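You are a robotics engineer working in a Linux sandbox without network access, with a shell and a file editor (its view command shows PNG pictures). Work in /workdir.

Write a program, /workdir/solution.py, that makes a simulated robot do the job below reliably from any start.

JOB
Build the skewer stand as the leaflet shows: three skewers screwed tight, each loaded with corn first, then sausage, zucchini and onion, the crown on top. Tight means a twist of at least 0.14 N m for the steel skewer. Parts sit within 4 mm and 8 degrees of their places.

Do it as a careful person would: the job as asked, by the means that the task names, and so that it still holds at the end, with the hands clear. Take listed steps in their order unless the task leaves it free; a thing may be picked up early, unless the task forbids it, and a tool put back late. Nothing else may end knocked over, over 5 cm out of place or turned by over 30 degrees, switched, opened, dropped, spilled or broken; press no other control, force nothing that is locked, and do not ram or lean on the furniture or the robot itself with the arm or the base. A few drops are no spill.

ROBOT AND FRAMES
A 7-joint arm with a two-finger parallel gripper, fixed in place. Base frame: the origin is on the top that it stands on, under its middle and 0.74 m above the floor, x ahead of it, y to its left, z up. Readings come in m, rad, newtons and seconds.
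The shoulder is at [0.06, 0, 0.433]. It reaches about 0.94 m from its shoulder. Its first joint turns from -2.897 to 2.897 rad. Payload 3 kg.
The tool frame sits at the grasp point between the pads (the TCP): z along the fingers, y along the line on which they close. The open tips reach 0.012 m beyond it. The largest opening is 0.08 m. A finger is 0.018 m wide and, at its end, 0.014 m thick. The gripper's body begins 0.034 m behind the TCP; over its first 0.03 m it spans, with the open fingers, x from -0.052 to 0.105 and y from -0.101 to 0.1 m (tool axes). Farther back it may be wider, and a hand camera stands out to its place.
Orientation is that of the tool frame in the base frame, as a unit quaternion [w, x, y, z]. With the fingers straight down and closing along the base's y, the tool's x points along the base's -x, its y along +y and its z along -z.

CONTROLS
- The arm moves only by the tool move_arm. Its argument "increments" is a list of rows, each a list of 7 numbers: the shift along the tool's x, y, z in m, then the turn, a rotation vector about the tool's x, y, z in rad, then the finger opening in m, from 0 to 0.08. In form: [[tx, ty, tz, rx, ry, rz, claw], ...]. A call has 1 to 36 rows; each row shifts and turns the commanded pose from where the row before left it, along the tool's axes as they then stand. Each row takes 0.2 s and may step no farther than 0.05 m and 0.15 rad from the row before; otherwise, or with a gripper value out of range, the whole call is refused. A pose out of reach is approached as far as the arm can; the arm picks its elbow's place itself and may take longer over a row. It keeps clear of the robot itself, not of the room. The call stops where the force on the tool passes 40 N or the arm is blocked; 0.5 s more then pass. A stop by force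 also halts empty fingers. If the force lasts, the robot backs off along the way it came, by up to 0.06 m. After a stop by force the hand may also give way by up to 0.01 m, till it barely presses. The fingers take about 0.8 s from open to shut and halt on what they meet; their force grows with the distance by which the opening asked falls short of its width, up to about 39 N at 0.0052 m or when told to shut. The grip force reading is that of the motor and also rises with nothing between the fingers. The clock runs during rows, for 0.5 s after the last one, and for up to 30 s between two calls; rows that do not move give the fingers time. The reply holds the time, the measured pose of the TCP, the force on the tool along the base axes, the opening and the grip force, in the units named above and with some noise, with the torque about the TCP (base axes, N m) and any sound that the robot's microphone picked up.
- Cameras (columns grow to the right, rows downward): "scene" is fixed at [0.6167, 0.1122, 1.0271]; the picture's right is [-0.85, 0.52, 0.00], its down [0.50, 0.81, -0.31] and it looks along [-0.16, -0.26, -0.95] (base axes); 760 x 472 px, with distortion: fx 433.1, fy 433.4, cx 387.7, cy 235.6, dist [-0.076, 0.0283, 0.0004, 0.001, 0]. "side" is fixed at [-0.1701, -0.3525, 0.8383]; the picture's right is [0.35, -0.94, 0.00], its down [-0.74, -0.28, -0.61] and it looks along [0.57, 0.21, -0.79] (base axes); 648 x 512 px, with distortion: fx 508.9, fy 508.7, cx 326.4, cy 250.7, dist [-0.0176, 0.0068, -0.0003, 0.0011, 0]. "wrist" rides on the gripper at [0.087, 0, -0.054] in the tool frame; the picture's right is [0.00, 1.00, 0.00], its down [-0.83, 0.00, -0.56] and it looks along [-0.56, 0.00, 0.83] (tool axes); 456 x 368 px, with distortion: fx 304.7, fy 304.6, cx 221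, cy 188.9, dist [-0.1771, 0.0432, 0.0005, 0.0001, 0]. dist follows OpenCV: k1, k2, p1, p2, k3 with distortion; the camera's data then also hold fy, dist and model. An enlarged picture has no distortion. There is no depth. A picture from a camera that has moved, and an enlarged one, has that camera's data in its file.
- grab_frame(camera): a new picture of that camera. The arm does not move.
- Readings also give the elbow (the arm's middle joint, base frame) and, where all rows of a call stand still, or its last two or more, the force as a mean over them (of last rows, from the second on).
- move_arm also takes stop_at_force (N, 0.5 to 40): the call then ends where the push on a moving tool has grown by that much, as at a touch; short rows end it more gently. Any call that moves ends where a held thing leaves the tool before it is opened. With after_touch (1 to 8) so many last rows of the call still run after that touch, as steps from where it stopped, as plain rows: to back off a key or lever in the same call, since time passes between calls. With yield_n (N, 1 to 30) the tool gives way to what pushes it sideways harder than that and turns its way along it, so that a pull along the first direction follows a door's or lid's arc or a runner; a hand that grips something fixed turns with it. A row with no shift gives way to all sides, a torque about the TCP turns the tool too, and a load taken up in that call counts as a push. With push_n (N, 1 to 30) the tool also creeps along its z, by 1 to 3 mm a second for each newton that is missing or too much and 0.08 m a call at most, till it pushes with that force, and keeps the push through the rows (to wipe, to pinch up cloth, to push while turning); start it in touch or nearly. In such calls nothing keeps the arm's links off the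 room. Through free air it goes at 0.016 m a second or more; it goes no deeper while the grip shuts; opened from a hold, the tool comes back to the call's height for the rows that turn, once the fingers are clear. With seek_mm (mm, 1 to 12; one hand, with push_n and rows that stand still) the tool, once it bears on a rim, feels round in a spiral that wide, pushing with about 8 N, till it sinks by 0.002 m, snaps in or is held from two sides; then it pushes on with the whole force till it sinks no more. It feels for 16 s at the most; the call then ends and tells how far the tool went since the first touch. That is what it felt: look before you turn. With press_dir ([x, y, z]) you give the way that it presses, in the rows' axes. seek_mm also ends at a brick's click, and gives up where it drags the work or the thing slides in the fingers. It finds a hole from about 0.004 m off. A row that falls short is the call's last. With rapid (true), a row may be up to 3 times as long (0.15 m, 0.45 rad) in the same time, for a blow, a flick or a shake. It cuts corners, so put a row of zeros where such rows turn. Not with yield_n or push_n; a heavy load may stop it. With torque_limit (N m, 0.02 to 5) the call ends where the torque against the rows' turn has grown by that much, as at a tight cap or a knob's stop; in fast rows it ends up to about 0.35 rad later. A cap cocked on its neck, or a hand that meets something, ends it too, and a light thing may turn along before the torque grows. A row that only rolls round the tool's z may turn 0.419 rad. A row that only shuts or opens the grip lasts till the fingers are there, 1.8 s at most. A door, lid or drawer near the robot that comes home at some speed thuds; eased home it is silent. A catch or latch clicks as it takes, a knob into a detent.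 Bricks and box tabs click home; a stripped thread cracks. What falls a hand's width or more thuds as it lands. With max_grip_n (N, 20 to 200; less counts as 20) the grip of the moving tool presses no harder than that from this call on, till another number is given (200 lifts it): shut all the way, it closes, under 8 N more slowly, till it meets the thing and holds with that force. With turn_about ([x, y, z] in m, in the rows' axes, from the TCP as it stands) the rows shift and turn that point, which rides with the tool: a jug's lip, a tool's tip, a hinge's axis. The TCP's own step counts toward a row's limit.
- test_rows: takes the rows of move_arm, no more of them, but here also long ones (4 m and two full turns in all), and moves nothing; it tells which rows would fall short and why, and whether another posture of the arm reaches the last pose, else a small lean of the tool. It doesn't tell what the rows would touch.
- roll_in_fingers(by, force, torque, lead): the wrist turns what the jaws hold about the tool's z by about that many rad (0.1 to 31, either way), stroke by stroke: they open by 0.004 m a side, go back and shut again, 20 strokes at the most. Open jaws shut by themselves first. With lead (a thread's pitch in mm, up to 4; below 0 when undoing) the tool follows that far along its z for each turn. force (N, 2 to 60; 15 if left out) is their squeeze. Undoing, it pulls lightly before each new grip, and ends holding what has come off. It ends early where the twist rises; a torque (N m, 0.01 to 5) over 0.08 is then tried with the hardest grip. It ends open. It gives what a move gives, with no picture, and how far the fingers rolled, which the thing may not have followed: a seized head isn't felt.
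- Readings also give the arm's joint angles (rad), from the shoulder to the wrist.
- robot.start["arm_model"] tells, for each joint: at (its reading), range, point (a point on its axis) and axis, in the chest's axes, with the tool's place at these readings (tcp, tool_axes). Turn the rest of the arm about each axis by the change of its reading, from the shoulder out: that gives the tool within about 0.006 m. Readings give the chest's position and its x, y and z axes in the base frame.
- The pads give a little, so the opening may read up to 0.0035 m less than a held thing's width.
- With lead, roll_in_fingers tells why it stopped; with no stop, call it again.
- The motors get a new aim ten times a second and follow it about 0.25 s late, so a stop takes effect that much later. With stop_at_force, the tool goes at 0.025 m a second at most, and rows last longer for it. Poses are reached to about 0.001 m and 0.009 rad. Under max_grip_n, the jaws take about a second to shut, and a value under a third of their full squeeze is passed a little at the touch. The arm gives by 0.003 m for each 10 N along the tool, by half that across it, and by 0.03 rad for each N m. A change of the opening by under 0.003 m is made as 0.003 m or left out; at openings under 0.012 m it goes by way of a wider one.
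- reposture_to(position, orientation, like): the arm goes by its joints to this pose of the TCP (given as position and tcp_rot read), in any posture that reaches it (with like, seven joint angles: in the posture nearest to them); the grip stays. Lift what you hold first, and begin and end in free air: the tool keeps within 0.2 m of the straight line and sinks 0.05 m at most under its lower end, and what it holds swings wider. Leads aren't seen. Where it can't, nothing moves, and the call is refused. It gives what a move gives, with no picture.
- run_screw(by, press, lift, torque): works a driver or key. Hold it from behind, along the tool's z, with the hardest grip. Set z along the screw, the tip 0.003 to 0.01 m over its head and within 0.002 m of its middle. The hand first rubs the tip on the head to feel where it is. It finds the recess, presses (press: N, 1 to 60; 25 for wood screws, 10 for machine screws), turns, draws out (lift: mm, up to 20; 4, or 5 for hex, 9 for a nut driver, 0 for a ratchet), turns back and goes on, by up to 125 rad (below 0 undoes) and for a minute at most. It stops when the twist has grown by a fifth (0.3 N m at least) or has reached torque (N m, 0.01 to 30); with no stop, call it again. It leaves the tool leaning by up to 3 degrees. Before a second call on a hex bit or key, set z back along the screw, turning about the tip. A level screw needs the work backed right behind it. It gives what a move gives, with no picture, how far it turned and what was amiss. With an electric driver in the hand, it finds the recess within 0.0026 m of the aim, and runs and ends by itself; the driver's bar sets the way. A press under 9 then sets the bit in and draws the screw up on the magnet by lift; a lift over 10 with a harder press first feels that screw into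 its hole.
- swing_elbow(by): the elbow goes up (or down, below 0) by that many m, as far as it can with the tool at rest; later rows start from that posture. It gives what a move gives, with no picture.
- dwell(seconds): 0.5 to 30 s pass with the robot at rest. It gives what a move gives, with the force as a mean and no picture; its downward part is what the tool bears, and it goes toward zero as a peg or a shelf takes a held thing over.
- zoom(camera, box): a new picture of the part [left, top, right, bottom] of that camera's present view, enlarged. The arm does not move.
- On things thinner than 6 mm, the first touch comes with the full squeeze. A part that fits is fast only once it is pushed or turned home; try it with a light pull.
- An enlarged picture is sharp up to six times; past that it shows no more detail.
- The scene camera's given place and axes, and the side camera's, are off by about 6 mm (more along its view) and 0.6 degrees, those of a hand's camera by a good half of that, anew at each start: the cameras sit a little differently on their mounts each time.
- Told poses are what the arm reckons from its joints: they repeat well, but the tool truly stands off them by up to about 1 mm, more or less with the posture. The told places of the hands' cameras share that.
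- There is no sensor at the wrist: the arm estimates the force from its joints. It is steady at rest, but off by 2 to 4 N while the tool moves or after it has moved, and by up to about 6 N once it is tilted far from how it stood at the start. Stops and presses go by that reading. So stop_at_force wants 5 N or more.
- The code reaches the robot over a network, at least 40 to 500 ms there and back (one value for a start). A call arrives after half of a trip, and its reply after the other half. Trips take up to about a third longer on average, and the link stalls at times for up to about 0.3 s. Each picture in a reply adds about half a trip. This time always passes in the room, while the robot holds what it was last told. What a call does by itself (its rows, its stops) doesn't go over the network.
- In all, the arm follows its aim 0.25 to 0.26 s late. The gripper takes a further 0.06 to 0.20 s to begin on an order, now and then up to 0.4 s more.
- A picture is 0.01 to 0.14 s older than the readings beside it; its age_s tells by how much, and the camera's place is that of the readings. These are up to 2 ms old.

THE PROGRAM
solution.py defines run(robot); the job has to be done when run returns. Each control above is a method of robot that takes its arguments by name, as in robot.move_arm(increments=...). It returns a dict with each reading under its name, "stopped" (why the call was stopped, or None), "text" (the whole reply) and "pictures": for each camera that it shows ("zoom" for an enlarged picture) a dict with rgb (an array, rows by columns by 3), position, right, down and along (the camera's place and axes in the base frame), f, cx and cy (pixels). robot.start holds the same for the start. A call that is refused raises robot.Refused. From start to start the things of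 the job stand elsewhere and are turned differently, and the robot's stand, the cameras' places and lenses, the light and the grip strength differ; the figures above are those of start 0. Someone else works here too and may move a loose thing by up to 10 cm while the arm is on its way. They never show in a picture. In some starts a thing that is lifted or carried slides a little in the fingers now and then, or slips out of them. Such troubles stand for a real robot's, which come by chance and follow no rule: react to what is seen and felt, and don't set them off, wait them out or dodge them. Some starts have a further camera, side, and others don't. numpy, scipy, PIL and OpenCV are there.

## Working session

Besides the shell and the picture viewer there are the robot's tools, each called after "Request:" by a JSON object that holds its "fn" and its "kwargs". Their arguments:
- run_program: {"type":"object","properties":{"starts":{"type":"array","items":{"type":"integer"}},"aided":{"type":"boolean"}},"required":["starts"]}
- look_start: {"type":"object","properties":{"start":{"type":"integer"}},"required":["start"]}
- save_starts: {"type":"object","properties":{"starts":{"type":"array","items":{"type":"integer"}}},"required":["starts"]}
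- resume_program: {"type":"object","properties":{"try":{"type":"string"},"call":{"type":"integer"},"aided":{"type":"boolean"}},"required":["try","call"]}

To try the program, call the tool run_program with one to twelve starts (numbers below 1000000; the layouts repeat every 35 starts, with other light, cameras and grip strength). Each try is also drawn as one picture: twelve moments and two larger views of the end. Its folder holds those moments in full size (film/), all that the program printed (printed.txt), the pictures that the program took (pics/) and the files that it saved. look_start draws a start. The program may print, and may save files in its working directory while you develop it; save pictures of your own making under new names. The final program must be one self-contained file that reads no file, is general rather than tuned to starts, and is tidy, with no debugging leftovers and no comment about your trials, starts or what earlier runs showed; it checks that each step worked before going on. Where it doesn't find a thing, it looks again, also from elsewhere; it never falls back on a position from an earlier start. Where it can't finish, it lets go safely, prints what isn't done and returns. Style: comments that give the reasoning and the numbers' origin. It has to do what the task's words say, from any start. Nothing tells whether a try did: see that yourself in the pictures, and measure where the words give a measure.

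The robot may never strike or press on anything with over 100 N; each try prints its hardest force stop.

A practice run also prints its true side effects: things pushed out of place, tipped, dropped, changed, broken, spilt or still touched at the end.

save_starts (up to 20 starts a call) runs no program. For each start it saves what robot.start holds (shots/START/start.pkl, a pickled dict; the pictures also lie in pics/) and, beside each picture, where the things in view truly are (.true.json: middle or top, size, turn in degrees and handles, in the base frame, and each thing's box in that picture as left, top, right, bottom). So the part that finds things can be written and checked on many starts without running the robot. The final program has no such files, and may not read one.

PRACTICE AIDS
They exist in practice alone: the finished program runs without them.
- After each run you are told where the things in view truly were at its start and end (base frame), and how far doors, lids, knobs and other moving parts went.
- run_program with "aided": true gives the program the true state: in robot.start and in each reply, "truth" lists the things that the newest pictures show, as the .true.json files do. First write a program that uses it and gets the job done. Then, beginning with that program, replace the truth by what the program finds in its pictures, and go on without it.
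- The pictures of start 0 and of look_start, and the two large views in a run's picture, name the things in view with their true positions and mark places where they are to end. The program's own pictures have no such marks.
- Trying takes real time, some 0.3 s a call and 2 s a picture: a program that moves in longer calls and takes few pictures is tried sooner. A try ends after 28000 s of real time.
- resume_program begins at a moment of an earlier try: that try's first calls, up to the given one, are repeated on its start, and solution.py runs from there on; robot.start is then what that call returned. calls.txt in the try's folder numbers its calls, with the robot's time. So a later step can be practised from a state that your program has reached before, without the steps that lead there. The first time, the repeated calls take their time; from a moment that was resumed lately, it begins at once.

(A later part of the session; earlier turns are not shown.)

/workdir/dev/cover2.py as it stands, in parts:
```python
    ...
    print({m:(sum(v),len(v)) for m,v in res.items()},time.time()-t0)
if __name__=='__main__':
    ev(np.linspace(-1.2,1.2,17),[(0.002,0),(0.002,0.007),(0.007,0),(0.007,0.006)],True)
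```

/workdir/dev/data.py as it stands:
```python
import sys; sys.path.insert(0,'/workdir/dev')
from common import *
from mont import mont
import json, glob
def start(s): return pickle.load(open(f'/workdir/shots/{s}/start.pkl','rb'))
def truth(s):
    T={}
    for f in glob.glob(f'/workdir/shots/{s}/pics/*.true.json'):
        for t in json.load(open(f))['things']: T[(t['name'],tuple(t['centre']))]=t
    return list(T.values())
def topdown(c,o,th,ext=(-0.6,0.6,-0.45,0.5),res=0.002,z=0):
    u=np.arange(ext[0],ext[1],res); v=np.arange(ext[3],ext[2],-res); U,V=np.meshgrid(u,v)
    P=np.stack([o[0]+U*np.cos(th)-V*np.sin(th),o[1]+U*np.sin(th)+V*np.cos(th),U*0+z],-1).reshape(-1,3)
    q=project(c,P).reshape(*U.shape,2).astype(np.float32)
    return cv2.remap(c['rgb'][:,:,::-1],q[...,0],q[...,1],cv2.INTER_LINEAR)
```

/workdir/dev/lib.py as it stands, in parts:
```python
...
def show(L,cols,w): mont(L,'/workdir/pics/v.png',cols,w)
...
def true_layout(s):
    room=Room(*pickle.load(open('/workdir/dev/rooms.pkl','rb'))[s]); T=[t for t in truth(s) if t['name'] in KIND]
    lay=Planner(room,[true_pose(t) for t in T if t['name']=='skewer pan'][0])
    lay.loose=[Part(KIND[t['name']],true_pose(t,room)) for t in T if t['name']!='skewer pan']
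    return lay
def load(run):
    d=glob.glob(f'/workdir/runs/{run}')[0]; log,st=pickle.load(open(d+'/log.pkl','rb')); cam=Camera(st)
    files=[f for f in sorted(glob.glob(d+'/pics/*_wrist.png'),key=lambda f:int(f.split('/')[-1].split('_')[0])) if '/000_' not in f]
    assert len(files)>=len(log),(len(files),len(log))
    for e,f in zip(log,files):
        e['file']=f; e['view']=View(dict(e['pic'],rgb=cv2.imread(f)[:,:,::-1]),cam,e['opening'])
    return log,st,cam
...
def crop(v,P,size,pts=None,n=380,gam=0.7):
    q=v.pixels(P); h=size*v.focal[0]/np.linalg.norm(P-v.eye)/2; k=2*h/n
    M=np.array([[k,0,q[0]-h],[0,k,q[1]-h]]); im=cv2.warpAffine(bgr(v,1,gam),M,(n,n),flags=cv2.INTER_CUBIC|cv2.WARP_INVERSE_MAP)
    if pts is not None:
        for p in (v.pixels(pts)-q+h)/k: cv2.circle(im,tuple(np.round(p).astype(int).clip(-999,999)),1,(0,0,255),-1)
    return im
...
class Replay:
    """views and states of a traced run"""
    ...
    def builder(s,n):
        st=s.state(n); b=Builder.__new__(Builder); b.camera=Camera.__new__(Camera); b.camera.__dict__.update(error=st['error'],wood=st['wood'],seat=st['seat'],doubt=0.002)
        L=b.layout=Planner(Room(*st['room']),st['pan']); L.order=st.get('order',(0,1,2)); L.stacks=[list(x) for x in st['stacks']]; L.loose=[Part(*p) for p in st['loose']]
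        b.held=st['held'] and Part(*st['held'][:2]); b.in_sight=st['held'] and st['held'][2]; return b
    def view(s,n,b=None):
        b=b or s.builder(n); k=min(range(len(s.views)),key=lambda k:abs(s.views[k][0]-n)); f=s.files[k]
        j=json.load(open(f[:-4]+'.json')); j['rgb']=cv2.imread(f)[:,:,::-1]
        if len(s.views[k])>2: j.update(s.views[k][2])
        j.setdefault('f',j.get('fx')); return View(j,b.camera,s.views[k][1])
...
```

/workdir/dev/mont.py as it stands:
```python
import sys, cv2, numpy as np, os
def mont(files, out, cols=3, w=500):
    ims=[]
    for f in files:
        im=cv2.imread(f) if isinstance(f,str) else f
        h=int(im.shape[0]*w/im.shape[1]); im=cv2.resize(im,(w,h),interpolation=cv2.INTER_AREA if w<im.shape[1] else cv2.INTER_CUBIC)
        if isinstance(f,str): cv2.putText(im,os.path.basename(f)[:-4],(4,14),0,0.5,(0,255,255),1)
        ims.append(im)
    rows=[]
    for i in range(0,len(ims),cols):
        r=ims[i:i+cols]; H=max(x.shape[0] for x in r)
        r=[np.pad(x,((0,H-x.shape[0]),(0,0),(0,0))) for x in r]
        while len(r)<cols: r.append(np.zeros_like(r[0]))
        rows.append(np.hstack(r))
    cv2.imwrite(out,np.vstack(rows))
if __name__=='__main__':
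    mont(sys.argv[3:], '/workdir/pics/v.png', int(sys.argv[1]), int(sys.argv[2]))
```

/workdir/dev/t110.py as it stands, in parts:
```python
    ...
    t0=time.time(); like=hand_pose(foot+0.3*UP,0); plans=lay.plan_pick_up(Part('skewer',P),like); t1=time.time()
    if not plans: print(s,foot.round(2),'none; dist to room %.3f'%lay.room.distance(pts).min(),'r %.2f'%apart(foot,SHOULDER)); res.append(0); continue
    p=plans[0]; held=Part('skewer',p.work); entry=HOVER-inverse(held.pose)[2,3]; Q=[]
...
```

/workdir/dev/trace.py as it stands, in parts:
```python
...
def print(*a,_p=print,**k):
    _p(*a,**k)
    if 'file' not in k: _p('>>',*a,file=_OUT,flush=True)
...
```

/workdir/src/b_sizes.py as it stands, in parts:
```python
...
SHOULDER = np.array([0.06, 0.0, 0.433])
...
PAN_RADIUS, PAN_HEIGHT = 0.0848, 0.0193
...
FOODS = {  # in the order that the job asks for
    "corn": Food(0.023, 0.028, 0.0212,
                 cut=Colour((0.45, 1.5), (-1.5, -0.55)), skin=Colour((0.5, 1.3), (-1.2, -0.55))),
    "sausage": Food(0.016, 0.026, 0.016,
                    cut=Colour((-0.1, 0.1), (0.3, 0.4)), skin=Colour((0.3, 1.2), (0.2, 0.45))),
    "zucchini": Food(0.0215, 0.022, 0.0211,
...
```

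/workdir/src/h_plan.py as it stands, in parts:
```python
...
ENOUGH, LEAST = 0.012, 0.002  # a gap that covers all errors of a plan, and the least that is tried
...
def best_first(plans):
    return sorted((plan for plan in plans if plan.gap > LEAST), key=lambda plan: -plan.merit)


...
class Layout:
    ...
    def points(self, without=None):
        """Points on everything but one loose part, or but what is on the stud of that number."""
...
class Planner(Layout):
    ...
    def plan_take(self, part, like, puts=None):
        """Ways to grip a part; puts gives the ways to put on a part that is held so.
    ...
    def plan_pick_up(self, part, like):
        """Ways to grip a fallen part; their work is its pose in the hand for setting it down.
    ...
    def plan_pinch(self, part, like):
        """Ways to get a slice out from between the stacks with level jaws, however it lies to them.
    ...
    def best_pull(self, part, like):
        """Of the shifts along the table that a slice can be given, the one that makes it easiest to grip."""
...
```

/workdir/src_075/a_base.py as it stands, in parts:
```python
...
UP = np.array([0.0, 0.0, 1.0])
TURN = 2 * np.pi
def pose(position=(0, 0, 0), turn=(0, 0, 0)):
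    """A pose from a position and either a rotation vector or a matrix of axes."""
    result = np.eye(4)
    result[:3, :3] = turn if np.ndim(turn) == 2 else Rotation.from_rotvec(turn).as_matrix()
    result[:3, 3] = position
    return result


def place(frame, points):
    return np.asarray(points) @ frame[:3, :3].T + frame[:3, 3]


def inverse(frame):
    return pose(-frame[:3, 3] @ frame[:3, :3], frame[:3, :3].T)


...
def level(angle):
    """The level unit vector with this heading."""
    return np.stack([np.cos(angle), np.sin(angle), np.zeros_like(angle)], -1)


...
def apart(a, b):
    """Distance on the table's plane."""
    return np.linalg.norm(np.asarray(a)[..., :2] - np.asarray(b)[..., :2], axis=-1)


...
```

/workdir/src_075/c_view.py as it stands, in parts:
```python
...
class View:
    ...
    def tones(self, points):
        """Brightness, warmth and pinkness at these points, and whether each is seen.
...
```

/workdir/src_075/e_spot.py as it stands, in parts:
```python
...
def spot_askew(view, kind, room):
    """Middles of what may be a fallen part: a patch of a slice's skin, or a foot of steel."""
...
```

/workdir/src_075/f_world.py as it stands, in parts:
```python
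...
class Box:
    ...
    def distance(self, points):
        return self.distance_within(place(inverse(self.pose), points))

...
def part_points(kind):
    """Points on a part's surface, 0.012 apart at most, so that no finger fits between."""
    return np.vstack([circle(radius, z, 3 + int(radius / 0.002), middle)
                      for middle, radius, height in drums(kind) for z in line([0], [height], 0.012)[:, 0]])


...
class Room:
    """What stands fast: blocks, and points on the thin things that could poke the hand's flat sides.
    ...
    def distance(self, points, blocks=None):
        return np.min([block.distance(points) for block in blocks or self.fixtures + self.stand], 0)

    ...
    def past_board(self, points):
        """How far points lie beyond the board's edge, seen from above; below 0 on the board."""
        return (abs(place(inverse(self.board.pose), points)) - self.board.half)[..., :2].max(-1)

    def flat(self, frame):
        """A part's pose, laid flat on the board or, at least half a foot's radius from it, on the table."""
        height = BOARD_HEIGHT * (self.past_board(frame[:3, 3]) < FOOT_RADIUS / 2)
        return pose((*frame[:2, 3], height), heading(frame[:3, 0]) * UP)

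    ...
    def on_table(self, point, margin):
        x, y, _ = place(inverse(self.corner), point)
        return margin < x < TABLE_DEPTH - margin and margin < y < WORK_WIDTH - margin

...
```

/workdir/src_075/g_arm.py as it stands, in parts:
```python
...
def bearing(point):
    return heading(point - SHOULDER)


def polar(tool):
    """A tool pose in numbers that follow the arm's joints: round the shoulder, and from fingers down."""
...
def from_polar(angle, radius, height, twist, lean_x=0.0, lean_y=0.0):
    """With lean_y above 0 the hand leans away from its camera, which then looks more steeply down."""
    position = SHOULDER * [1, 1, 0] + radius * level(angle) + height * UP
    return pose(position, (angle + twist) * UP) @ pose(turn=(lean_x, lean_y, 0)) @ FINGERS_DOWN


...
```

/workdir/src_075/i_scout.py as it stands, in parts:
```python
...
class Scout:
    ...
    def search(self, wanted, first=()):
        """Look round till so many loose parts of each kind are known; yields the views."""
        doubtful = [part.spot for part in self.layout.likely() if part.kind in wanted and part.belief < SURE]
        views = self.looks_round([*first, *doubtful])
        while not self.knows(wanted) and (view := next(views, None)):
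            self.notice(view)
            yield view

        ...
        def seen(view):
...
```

```bash
cd /workdir/dev; cat > moved.py <<'EOF'
from lib import *
import time
from multiprocessing import Pool
def sample(k):
    rng=np.random.default_rng(k)
    while True:
        s=int(rng.integers(35)); L=true_layout(s); kind=list(FOODS)[rng.integers(4)]; j=list(FOODS).index(kind); idx=int(rng.integers(3))
        below=['skewer']+list(FOODS)[:j]; L.stacks=[below+[kind]*(i<idx) for i in range(3)]
        L.loose=[p for p in L.loose if p.kind not in below]
        mine=sorted((p for p in L.loose if p.kind==kind),key=lambda p:apart(p.spot,L.pan[:3,3]))
        if len(mine)<3: continue
        L.loose=[p for p in L.loose if p not in mine[:idx]]; p=mine[idx]; r=FOODS[kind].radius
        c=p.spot*[1,1,0]+rng.uniform(0.04,0.1)*level(rng.uniform(0,TURN))
        if abs(L.room.past_board(c))<r or not L.room.on_table(c,r): continue
        P=L.room.flat(pose(c)); pts=place(P,part_points(kind))
        if L.room.distance(pts).min()<0.004 or cKDTree(L.points(p)).query(pts)[0].min()<0.008 or apart(c,L.pan[:3,3])<PAN_RADIUS+r: continue
        p.pose=P; return s,L,p
def one(k):
    s,L,p=sample(k); like=from_polar(bearing(p.spot),0.4,0.3,0.5); t0=time.time()
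    P=L.plan_take(p,like); g=max([q.gap for q in P],default=0)
    if g>ENOUGH/2: return None
    pull=L.best_pull(p,like); Q=L.plan_pick_up(p,like)
    return k,s,p.kind,'r %.3f'%apart(p.spot,SHOULDER),place(inverse(L.room.corner),p.spot).round(3),'room %.3f'%L.room.distance(p.spot+0.02*UP),'take %.4f'%g,'pull',pull is not None,'pick %.4f'%max([q.gap for q in Q],default=0),'%.0fs'%(time.time()-t0)
if __name__=='__main__':
    with Pool(2) as pool:
        for o in pool.imap(one,range(int(sys.argv[1]),int(sys.argv[2]))):
            if o: print(*o,flush=True)
EOF
OMP_NUM_THREADS=1 timeout 570 python3 moved.py 0 500
```

```text
6 15 zucchini r 0.552 [0.526 0.05  0.   ] room 0.050 take 0.0045 pull True pick 0.0055 13s
25 17 corn r 0.749 [0.349 0.049 0.   ] room 0.049 take 0.0059 pull True pick 0.0091 6s
35 3 sausage r 0.881 [0.084 0.03  0.   ] room 0.030 take 0.0000 pull False pick 0.0000 14s
55 30 zucchini r 0.855 [0.077 0.12  0.   ] room 0.082 take 0.0000 pull False pick 0.0000 8s
60 6 sausage r 0.671 [0.373 0.026 0.   ] room 0.026 take 0.0000 pull False pick 0.0000 22s
62 32 onion r 0.739 [0.314 0.032 0.   ] room 0.032 take 0.0050 pull True pick 0.0117 8s
70 22 sausage r 0.706 [0.179 0.208 0.   ] room 0.027 take 0.0000 pull False pick 0.0224 3s
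80 31 zucchini r 0.533 [0.219 0.474 0.   ] room 0.034 take 0.0044 pull True pick 0.0082 11s
84 31 sausage r 0.810 [0.264 0.031 0.   ] room 0.031 take 0.0043 pull False pick 0.0142 20s
101 10 onion r 0.772 [0.085 0.185 0.   ] room 0.090 take 0.0000 pull True pick 0.0000 18s
114 5 zucchini r 0.715 [0.109 0.22  0.   ] room 0.052 take 0.0000 pull True pick 0.0000 14s
130 25 sausage r 0.808 [0.321 0.03  0.   ] room 0.030 take 0.0026 pull True pick 0.0126 11s
161 34 sausage r 0.738 [0.355 0.023 0.   ] room 0.023 take 0.0000 pull False pick 0.0085 38s
170 27 onion r 0.863 [0.122 0.055 0.   ] room 0.055 take 0.0000 pull False pick 0.0000 24s
176 7 onion r 0.888 [0.086 0.068 0.   ] room 0.068 take 0.0000 pull False pick 0.0000 16s
181 24 onion r 0.692 [0.069 0.212 0.   ] room 0.074 take 0.0000 pull True pick 0.0000 22s
188 25 zucchini r 0.737 [0.13  0.234 0.   ] room 0.034 take 0.0000 pull False pick 0.0000 9s
198 14 onion r 0.765 [0.122 0.215 0.   ] room 0.047 take 0.0000 pull True pick 0.0000 13s
204 25 zucchini r 0.866 [0.091 0.098 0.   ] room 0.096 take 0.0000 pull False pick 0.0000 16s
220 27 onion r 0.852 [0.109 0.079 0.   ] room 0.079 take 0.0000 pull True pick 0.0213 17s
235 2 sausage r 0.798 [0.031 0.172 0.   ] room 0.036 take 0.0000 pull False pick 0.0000 24s
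246 11 zucchini r 0.758 [0.461 0.033 0.   ] room 0.033 take 0.0058 pull True pick 0.0158 11s
264 16 onion r 0.728 [0.182 0.204 0.   ] room 0.032 take 0.0048 pull False pick 0.0246 2s
274 7 onion r 0.836 [0.18  0.058 0.   ] room 0.058 take 0.0000 pull True pick 0.0055 10s
303 14 onion r 0.794 [0.123 0.178 0.   ] room 0.070 take 0.0000 pull True pick 0.0000 14s
304 26 zucchini r 0.814 [0.042 0.215 0.   ] room 0.047 take 0.0000 pull False pick 0.0000 12s
307 29 onion r 0.791 [0.045 0.209 0.   ] room 0.050 take 0.0000 pull True pick 0.0000 18s
317 7 onion r 0.880 [0.147 0.027 0.   ] room 0.027 take 0.0000 pull False pick 0.0000 15s
326 7 corn r 0.704 [0.557 0.028 0.   ] room 0.028 take 0.0000 pull False pick 0.0078 41s
358 26 zucchini r 0.829 [0.031 0.204 0.   ] room 0.036 take 0.0000 pull False pick 0.0000 10s
361 16 sausage r 0.796 [0.383 0.021 0.   ] room 0.021 take 0.0000 pull False pick 0.0025 13s
370 12 onion r 0.794 [0.083 0.212 0.   ] room 0.082 take 0.0000 pull True pick 0.0000 14s
376 23 sausage r 0.770 [0.21  0.029 0.   ] room 0.029 take 0.0000 pull True pick 0.0106 11s
398 31 onion r 0.761 [0.104 0.235 0.   ] room 0.061 take 0.0000 pull True pick 0.0000 12s
401 13 zucchini r 0.891 [0.05  0.047 0.   ] room 0.047 take 0.0000 pull False pick 0.0000 13s
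409 4 sausage r 0.712 [0.366 0.028 0.   ] room 0.028 take 0.0000 pull False pick 0.0000 33s
415 12 onion r 0.763 [0.083 0.262 0.   ] room 0.036 take 0.0000 pull False pick 0.0000 8s
435 23 onion r 0.703 [0.104 0.212 0.   ] room 0.063 take 0.0000 pull True pick 0.0000 16s
440 4 onion r 0.774 [0.193 0.028 0.   ] room 0.028 take 0.0000 pull False pick 0.0074 34s
448 25 zucchini r 0.840 [0.118 0.109 0.   ] room 0.109 take 0.0026 pull True pick 0.0081 12s
451 6 zucchini r 0.679 [0.357 0.026 0.   ] room 0.026 take 0.0000 pull False pick 0.0000 27s
453 15 zucchini r 0.425 [0.287 0.365 0.   ] room 0.098 take 0.0040 pull False pick 0.0070 4s
455 25 sausage r 0.819 [0.23  0.062 0.   ] room 0.062 take 0.0000 pull True pick 0.0038 9s
458 9 zucchini r 0.813 [0.255 0.034 0.   ] room 0.034 take 0.0052 pull True pick 0.0136 8s
486 12 onion r 0.828 [0.072 0.172 0.   ] room 0.077 take 0.0000 pull True pick 0.0000 16s
497 6 sausage r 0.664 [0.129 0.262 0.   ] room 0.035 take 0.0000 pull False pick 0.0000 10s
```

```bash
cd /workdir/dev; cat > t155.py <<'EOF'
from lib import *
import re
rooms=pickle.load(open('rooms.pkl','rb')); seen=set()
for f in sorted(glob.glob('/workdir/runs/0[5-7]*_start*/trace.txt')):
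    s=int(f.split('start')[1].split('/')[0]); room=Room(*rooms[s%35])
    for l in open(f):
        m=re.search(r'locate \d (\w+) False \[(.*?)\] tilt \d+ true-est \[(.*?)\]',l)
        if m:
            a=np.array(m[2].split(),float); d=np.array(m[3].split(),float)/1e3
            if 0.02<np.linalg.norm(d[:2])<0.11 and (s,m[1],round(a[0],2)) not in seen:
                seen.add((s,m[1],round(a[0],2))); b=a+d
                print(s,m[1],'d %.3f'%np.linalg.norm(d[:2]),'dz %.3f'%d[2],'r %.2f->%.2f'%(apart(a,SHOULDER),apart(b,SHOULDER)),place(inverse(room.corner),a)[:2].round(2),place(inverse(room.corner),b)[:2].round(3),'room %.3f'%room.distance(b+0.02*UP))
EOF
python3 t155.py
```

```text
51 corn d 0.089 dz 0.000 r 0.64->0.72 [0.27 0.25] [0.25  0.165] room 0.097
53 sausage d 0.065 dz 0.000 r 0.45->0.50 [0.45 0.29] [0.39  0.269] room 0.201
55 zucchini d 0.097 dz 0.000 r 0.37->0.40 [0.59 0.31] [0.682 0.27 ] room 0.270
64 corn d 0.071 dz 0.000 r 0.44->0.50 [0.48 0.28] [0.417 0.249] room 0.228
68 corn d 0.097 dz -0.006 r 0.49->0.44 [0.51 0.29] [0.584 0.35 ] room 0.221
69 sausage d 0.080 dz 0.000 r 0.72->0.76 [0.31 0.06] [0.233 0.046] room 0.046
93 zucchini d 0.081 dz 0.000 r 0.67->0.60 [0.24 0.14] [0.311 0.168] room 0.142
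97 corn d 0.088 dz 0.000 r 0.74->0.80 [0.12 0.22] [0.035 0.221] room 0.040
70 zucchini d 0.058 dz 0.000 r 0.35->0.37 [0.66 0.37] [0.716 0.371] room 0.252
102 sausage d 0.077 dz 0.000 r 0.62->0.56 [0.28 0.2 ] [0.358 0.221] room 0.171
110 onion d 0.086 dz 0.000 r 0.63->0.63 [0.25 0.23] [0.331 0.199] room 0.152
111 skewer d 0.063 dz -0.069 r 0.43->0.46 [0.26 0.59] [0.241 0.528] room 0.070
131 skewer d 0.074 dz -0.069 r 0.38->0.42 [0.31 0.58] [0.25  0.625] room 0.077
136 corn d 0.089 dz 0.000 r 0.68->0.71 [0.52 0.06] [0.432 0.059] room 0.059
142 zucchini d 0.096 dz 0.000 r 0.51->0.59 [0.35 0.29] [0.271 0.239] room 0.088
148 corn d 0.064 dz 0.000 r 0.51->0.47 [0.6  0.27] [0.555 0.317] room 0.251
151 corn d 0.056 dz 0.000 r 0.58->0.63 [0.46 0.22] [0.454 0.162] room 0.162
152 crown d 0.088 dz 0.000 r 0.23->0.31 [0.57 0.52] [0.567 0.436] room 0.192
156 sausage d 0.073 dz 0.000 r 0.79->0.77 [0.29 0.06] [0.366 0.059] room 0.059
157 corn d 0.068 dz 0.000 r 0.77->0.80 [0.3  0.05] [0.227 0.053] room 0.053
161 corn d 0.031 dz 0.000 r 0.48->0.51 [0.43 0.32] [0.407 0.297] room 0.219
162 zucchini d 0.084 dz 0.000 r 0.54->0.49 [0.24 0.38] [0.245 0.465] room 0.058
164 corn d 0.070 dz 0.000 r 0.51->0.56 [0.44 0.18] [0.371 0.155] room 0.155
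169 sausage d 0.094 dz 0.000 r 0.36->0.45 [0.63 0.31] [0.669 0.222] room 0.222
170 sausage d 0.079 dz 0.000 r 0.67->0.59 [0.3  0.17] [0.366 0.219] room 0.179
158 corn d 0.063 dz 0.000 r 0.58->0.54 [0.47 0.13] [0.437 0.191] room 0.191
163 corn d 0.092 dz 0.000 r 0.22->0.30 [0.5 0.5] [0.473 0.414] room 0.167
165 sausage d 0.061 dz 0.000 r 0.67->0.63 [0.48 0.13] [0.443 0.176] room 0.176
171 corn d 0.074 dz 0.000 r 0.55->0.53 [0.35 0.29] [0.42  0.269] room 0.232
174 sausage d 0.087 dz -0.000 r 0.71->0.72 [0.31 0.06] [0.393 0.028] room 0.028
185 onion d 0.058 dz 0.000 r 0.57->0.53 [0.32 0.25] [0.378 0.267] room 0.190
186 sausage d 0.059 dz 0.000 r 0.79->0.81 [0.12 0.17] [0.068 0.196] room 0.073
188 sausage d 0.058 dz 0.000 r 0.61->0.61 [0.23 0.26] [0.267 0.224] room 0.083
192 sausage d 0.094 dz 0.000 r 0.63->0.57 [0.26 0.23] [0.356 0.25 ] room 0.169
```

```bash
cd /workdir/dev; cat > t156.py <<'EOF'
from moved import *
import lib
def why(L,p):
    like=from_polar(bearing(p.spot),0.4,0.3,0.5)
    print([(q.kind,(place(inverse(L.room.corner),q.spot)-place(inverse(L.room.corner),p.spot))[:2].round(3).tolist()) for q in L.loose if q is not p and apart(q.spot,p.spot)<0.2])
    for name,M in (('all',L),('alone',None)):
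        if M is None: M=copy(L); M.loose=[p]
        Q=best_first(M.plan_pinch(p,like)); print(name,[(round(q.gap,4),np.round(polar(q.path[0]),2)) for q in Q[:2]])
R=Replay('077_start174'); L=R.builder(476).layout; why(L,[p for p in L.loose if p.kind=='sausage'][1])
for k in (60,409,451):
    s,L,p=sample(k); why(L,p)
EOF
OMP_NUM_THREADS=1 python3 t156.py
```

```text
[('zucchini', [0.182, 0.047]), ('zucchini', [0.063, 0.051])]
all [(np.float64(0.0072), array([ 0.57,  0.72,  0.03,  0.48,  0.  , -0.6 ])), (np.float64(0.008), array([ 0.57,  0.72,  0.03,  0.34, -0.  , -0.6 ]))]
alone [(np.float64(0.0072), array([ 0.57,  0.72,  0.03,  0.48,  0.  , -0.6 ])), (np.float64(0.008), array([ 0.57,  0.72,  0.03,  0.34, -0.  , -0.6 ]))]
[('zucchini', [0.073, 0.046]), ('sausage', [0.155, 0.086]), ('zucchini', [-0.081, 0.032]), ('onion', [0.076, 0.177]), ('zucchini', [-0.031, 0.118])]
all []
alone [(np.float64(0.0097), array([-0.49,  0.67,  0.03,  0.62,  0.  , -0.6 ])), (np.float64(0.0066), array([-0.49,  0.67,  0.03,  0.62,  0.  , -0.6 ]))]
[('onion', [-0.004, 0.118]), ('onion', [-0.117, 0.025]), ('onion', [-0.101, 0.136])]
all []
alone [(np.float64(0.009), array([-0.25,  0.71,  0.03,  0.51, -0.  , -0.6 ])), (np.float64(0.009), array([-0.25,  0.71,  0.03,  0.38,  0.  , -0.6 ]))]
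[('zucchini', [0.088, 0.046]), ('onion', [0.092, 0.177])]
all []
alone []
```

```bash
cd /workdir && sed -n '/SCREW_ON 2/,$p' runs/077_start163/trace.txt | grep -v elbow | cut -c1-200 | head -24; cd dev; cat > t157.py <<'EOF'
from lib import *
R=Replay('077_start163'); c=np.array([0.568,-0.124,0.014]); ims=[]
n0=[k[0] for k in R.calls if k[9] and 'left the tool' in k[9]][-1]; print(n0,[k[3] for k in R.calls if k[0]==n0])
print([t for t in R.calls[-1][10] or [] if 'steel' in t['name']] if R.calls[-1][10] else None)
for n,op,*_ in R.views:
    if n<=n0 or n>n0+110: continue
    b=R.builder(n); v=R.view(n,b)
    if not v.tones(c[None]).seen[0]: continue
    A=spot_askew(v,'skewer',b.layout.room); print(n,'d %.2f'%np.linalg.norm(v.eye-c),[a.round(3).tolist() for a in A])
    if len(ims)<8: ims.append(crop(v,c,0.26,np.array(A) if A else None,n=400))
print(b.layout.room.past_board(c)); show(ims,4,400)
EOF
python3 t157.py
```

```text
322/789 SCREW_ON 2
328/799   locate 2 skewer True [ 0.575 -0.01   0.   ] tilt 0 true-est [ 0.3 -0.1  0. ] tilt 0
328/799   plan gap 30 lean 0.00 r 0.51 twist -36 q3 0.18
334/810   ! stopped in row 14: the held thing left the tool heard: thud z 0.3319 F [1.3, -1.1, -0.4]
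>> Try 1 to screw on skewer 3 failed: stopped in row 14: the held thing left the tool; the commanded pose is now the measured one
353/858   examine skewer [ 0.274 -0.223  0.014] None
382/934   examine skewer [ 0.072 -0.537  0.014] None
393/960   follow_pan [-0.1  0.3] 0.10 deg true-est [-0.9 -0.3  0. ] tilt 0
393/960 SCREW_ON 2
415/1020   examine skewer [ 0.274 -0.223  0.014] None
435/1080   examine skewer [ 0.074 -0.53   0.014] None
>> Try 2 to screw on skewer 3 failed: no skewer is to be seen
448/1108   follow_pan [-0.3 -0.1] -0.08 deg true-est [-0.6 -0.2  0. ] tilt 0
448/1108 SCREW_ON 2
470/1170   examine skewer [ 0.273 -0.224  0.014] None
491/1229   examine skewer [ 0.073 -0.528  0.014] None
>> Try 3 to screw on skewer 3 failed: no skewer is to be seen
505/1258   follow_pan [ 0.1 -0.1] 0.05 deg true-est [-0.7 -0.1  0. ] tilt 0
505/1258 SCREW_ON 2
525/1314   examine skewer [ 0.275 -0.226  0.014] None
546/1376   examine skewer [ 0.074 -0.522  0.014] None
>> Try 4 to screw on skewer 3 failed: no skewer is to be seen
559/1404   follow_pan [ 0. -0.] -0.02 deg true-est [-0.8 -0.   0. ] tilt 0
559/1404 SCREW_ON 2
334 [[0.4659, -0.1953, 0.3319]]
[{'name': 'steel skewer', 'centre': [0.568, -0.124, 0.014], 'size': [0.028, 0.028, 0.156], 'yaw': 115.0, 'tilt': 98, 'foot_top_z': [-0.017, 0.045]}, {'name': 'steel skewer', 'centre': [0.237, -0.289, 0.092], 'size': [0.028, 0.028, 0.156], 'yaw': -106.0, 'tilt': 0, 'foot_top_z': [0.014, 0.17]}]
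337 d 0.34 [[0.255, -0.361, 0.014], [0.225, -0.295, 0.014], [0.354, -0.121, 0.014], [0.426, -0.088, 0.014]]
339 d 0.31 [[0.569, -0.538, 0.014], [0.428, -0.088, 0.014]]
343 d 0.36 [[0.342, -0.121, 0.014], [0.423, -0.085, 0.014]]
353 d 0.36 [[0.225, -0.299, 0.014], [0.258, -0.368, 0.014], [0.354, -0.122, 0.014], [0.429, -0.092, 0.014]]
364 d 0.36 [[0.227, -0.296, 0.014], [0.356, -0.122, 0.014], [0.428, -0.089, 0.014]]
366 d 0.35 [[0.423, -0.081, 0.014]]
370 d 0.31 [[0.349, -0.124, 0.014], [0.424, -0.091, 0.014]]
400 d 0.31 [[0.569, -0.539, 0.014], [0.428, -0.089, 0.014]]
404 d 0.36 [[0.341, -0.122, 0.014], [0.422, -0.089, 0.014]]
421 d 0.34 [[0.351, -0.118, 0.014], [0.426, -0.085, 0.014]]
425 d 0.31 [[0.351, -0.124, 0.014], [0.423, -0.091, 0.014]]
443 d 0.50 [[0.24, -0.285, 0.014], [0.27, -0.354, 0.014], [0.111, -0.228, 0.014], [0.285, -0.174, 0.014], [0.621, -0.408, 0.014], [0.36, -0.342, 0.014]]
0.01851434747919839
```

View /workdir/pics/v.png

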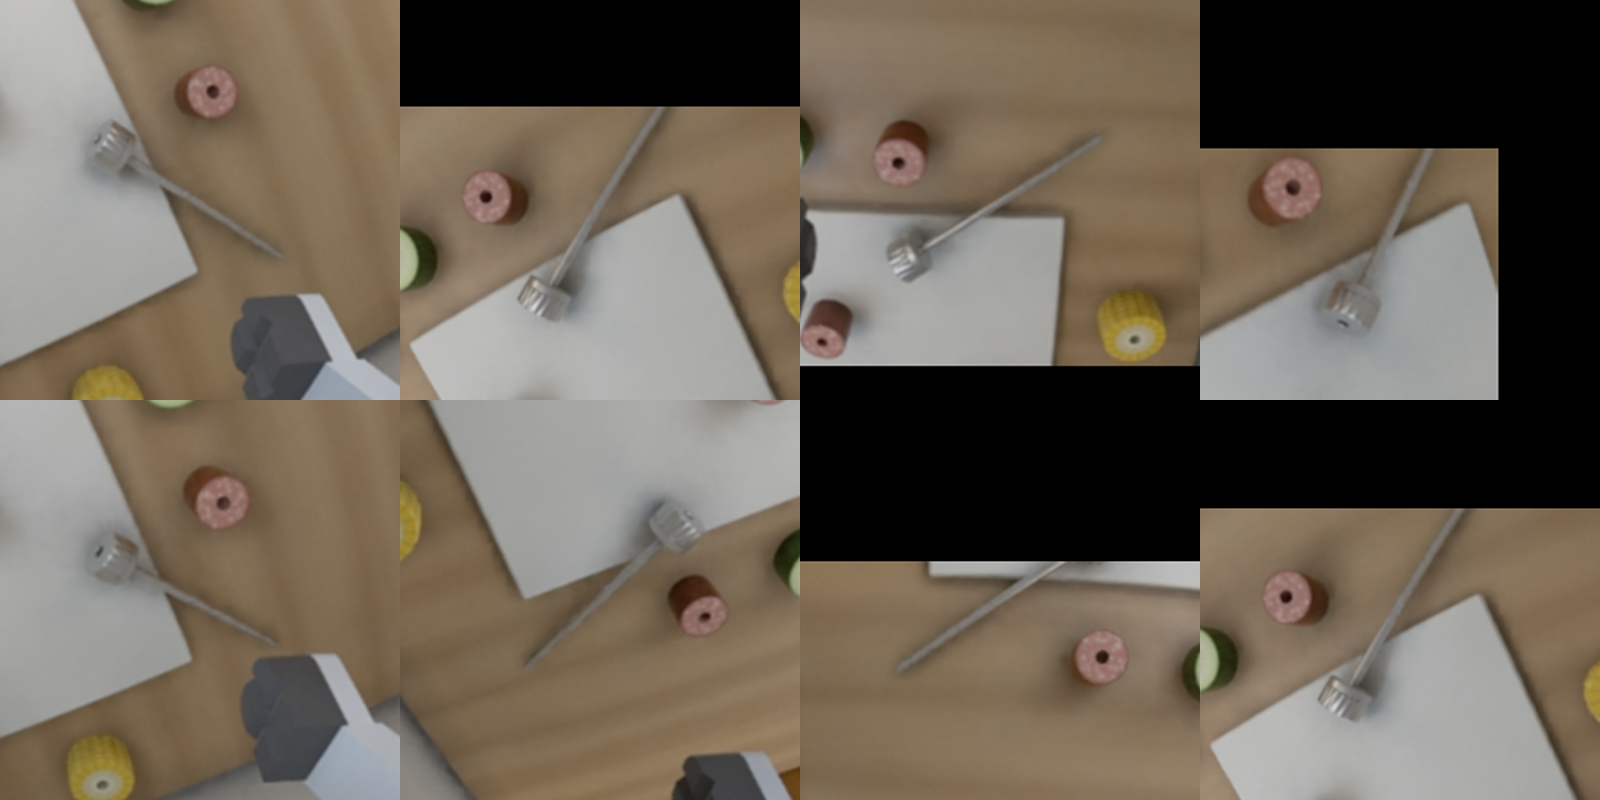

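```bash
cd /workdir && cat src/c_view.py; grep -n "shows_steel" src/*.py; cat dev/e41.py; cat dev/drops.txt | head -5; wc -l dev/drops.txt
```

```text
# ------------------------------------------------------------------------------------------- pictures

Tones = namedtuple("Tones", "bright warm pink seen")


def told_pose(picture):
    axes = np.stack([picture[name] for name in ("right", "down", "along")], 1)
    return pose(picture["position"], Rotation.from_matrix(axes).as_matrix())


class Camera:
    """What all pictures of the hand camera share: its seat on the hand and its colour cast."""

    def __init__(self, start):
        tool = pose(start["position"], np.transpose(start["arm_model"]["tool_axes"]))
        self.seat = inverse(tool) @ told_pose(start["pictures"]["wrist"])
        self.error = np.eye(4)  # from the told seat to the true one
        self.doubt = 0.005  # how far it may still be off; at first as the robot's description says
        self.wood = np.zeros(2)  # warmth and pinkness of the table


class View:
    """One picture of the hand camera, read by points in the base frame."""

    def __init__(self, picture, camera, opening):
        self.camera, self.opening = camera, opening
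        self.told = told_pose(picture)
        self.tool = self.told @ inverse(camera.seat)
        self.focal = np.array([picture["f"], picture.get("fy", picture["f"])])
        self.middle = np.array([picture["cx"], picture["cy"]])
        self.distortion = picture.get("dist", (0, 0, 0, 0, 0))
        self.rgb = cv2.GaussianBlur(picture["rgb"].astype(np.float32), (0, 0), 0.7)  # against the grain
        self.open = np.zeros(self.rgb.shape[:2], np.uint8)
        self.open[2:-2, 2:-2] = 1
        for side in (-1, 1):
            self.hide(place(self.tool, self.finger(side)))

    def finger(self, side):
        """Corners round a finger, in tool axes, grown by the doubt in the camera's seat."""
        grow, inner = self.camera.doubt, self.opening / 2
        profile = ((-grow, 0.013 + grow), (0.016 + grow, 0.013 + grow), (-grow, -0.03), (0.03 + grow, -0.03))
        return [(x * (0.011 + grow), side * (inner + y), z) for x in (-1, 1) for y, z in profile]

    def hide(self, corners):
        """Leave out the part of the picture that a near body with these corners covers."""
        hull = cv2.convexHull(np.round(self.pixels(corners)).astype(np.int32))
        cv2.fillConvexPoly(self.open, hull, 0)

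    @property
    def pose(self):
        return self.told @ self.camera.error

    @property
    def eye(self):
        return self.pose[:3, 3]

    def footprint(self):
        """Middle and half the side of a square that holds what the view shows well of the table."""
        axis = self.pose[:3, 2]
        reach = self.eye[2] / max(-axis[2], 0.6)
        return self.eye + reach * axis, min(0.9 * reach, 0.45)

    def pixels(self, points, error=None):
        """Where points appear, by OpenCV's lens model; error is another seat to try for the camera."""
        frame = self.pose if error is None else self.told @ error
        local = (np.asarray(points) - frame[:3, 3]) @ frame[:3, :3]
        flat = local[..., :2] / np.maximum(local[..., 2:], 1e-4)
        # The model holds only inside the picture: keep what lies far out, far out.
        x, y = flat[..., 0].clip(-3, 3), flat[..., 1].clip(-3, 3)
        r2 = np.minimum(x * x + y * y, 1.6)
        k1, k2, p1, p2, k3 = self.distortion
        gain = 1 + r2 * (k1 + r2 * (k2 + r2 * k3))
        bent = np.stack([x * gain + 2 * p1 * x * y + p2 * (r2 + 2 * x * x),
                         y * gain + 2 * p2 * x * y + p1 * (r2 + 2 * y * y)], -1)
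        return bent * self.focal + self.middle

    def read(self, pixels):
        """Colours at a grid of pixels, and whether each is in open view."""
        grid = np.atleast_2d(pixels.T).T.astype(np.float32).reshape(len(pixels), -1, 2)
        rgb = cv2.remap(self.rgb, grid, None, cv2.INTER_LINEAR, borderMode=cv2.BORDER_REPLICATE)
        seen = cv2.remap(self.open, grid, None, cv2.INTER_NEAREST) > 0
        return rgb.reshape(*pixels.shape[:-1], 3), seen.reshape(pixels.shape[:-1])

    def tones(self, points):
        """Brightness, warmth and pinkness at these points, and whether each is seen.

        All three are logarithms, so shadow changes only the first. Warmth (red over blue) and
        pinkness (red and blue over green) count from the table's wood, which takes out the colour
        cast of the light and the camera.
        """
        rgb, seen = self.read(self.pixels(points))
        red, green, blue = np.moveaxis(np.log(rgb + 4), -1, 0)
        return Tones((red + green + blue) / 3, red - blue - self.camera.wood[0],
                     red + blue - 2 * green - self.camera.wood[1], seen)
src/e_spot.py:131:            if room.shows(view.eye, point) and (kind in FOODS or room.shows_steel(point))
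src/e_spot.py:162:    seen = left.seen & inside.seen & right.seen & room.shows_steel(points)
src/f_world.py:228:    def shows_steel(self, points):
src/i_scout.py:193:        if kind == "skewer" and (ring or not room.shows_steel(top)):  # the crown's rings look like a foot
# practice rig: each part of the kinds in DROP is let go once somewhere on its way
DROP=('skewer',); _dropped=set(); _lower=Handler.lower_onto
def _drop_first(self,plan,deep):
    key=(self.held.kind,self.layout.missing(self.held.kind))
    if self.held.kind in DROP and key not in _dropped:
        _dropped.add(key); rng=np.random.default_rng(int(abs(self.layout.pan[0,3])*1e6)+len(_dropped))
        path=self.layout.route(self.arm.tool,plan.path[-1],0.01,self.held).path
        steps=[s for a,b in zip([self.arm.tool,*path],path) for s in straight(a,b)]
        high=[k for k,s in enumerate(steps) if s[2,3]>0.25] or [len(steps)-1]; k=int(rng.choice(high))
        self.arm.opening=0.08; self.arm.send(self.arm.rows(steps[:k+3],None,[0.0]*k+[0.08]*3))
        raise Setback('dropped on purpose at %d of %d'%(k,len(steps)))
    return _lower(self,plan,deep)
Handler.lower_onto=_drop_first
def _run(robot):
    b=Builder(robot)
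    for name,step in b.steps().items():
        if 'tighten' in name or name.startswith('put'): continue
        if not b.persist(name,step,b.recover): print('FAILED',name); break
    else: print('done')
TRIES=4
058_start51 317 row 5:  z 0.168 from pan 0.344 [1, 1, 1]
058_start51 373 row 7:  z 0.211 from pan 0.242 [2, 1, 1]
058_start51 622 row 5:  z 0.152 from pan 0.240 [5, 5, 5]
058_start59 463 row 6:  z 0.206 from pan 0.323 [2, 2, 2]
059_start66 461 row 5:  z 0.211 from pan 0.116 [4, 4, 4]
71 dev/drops.txt
```

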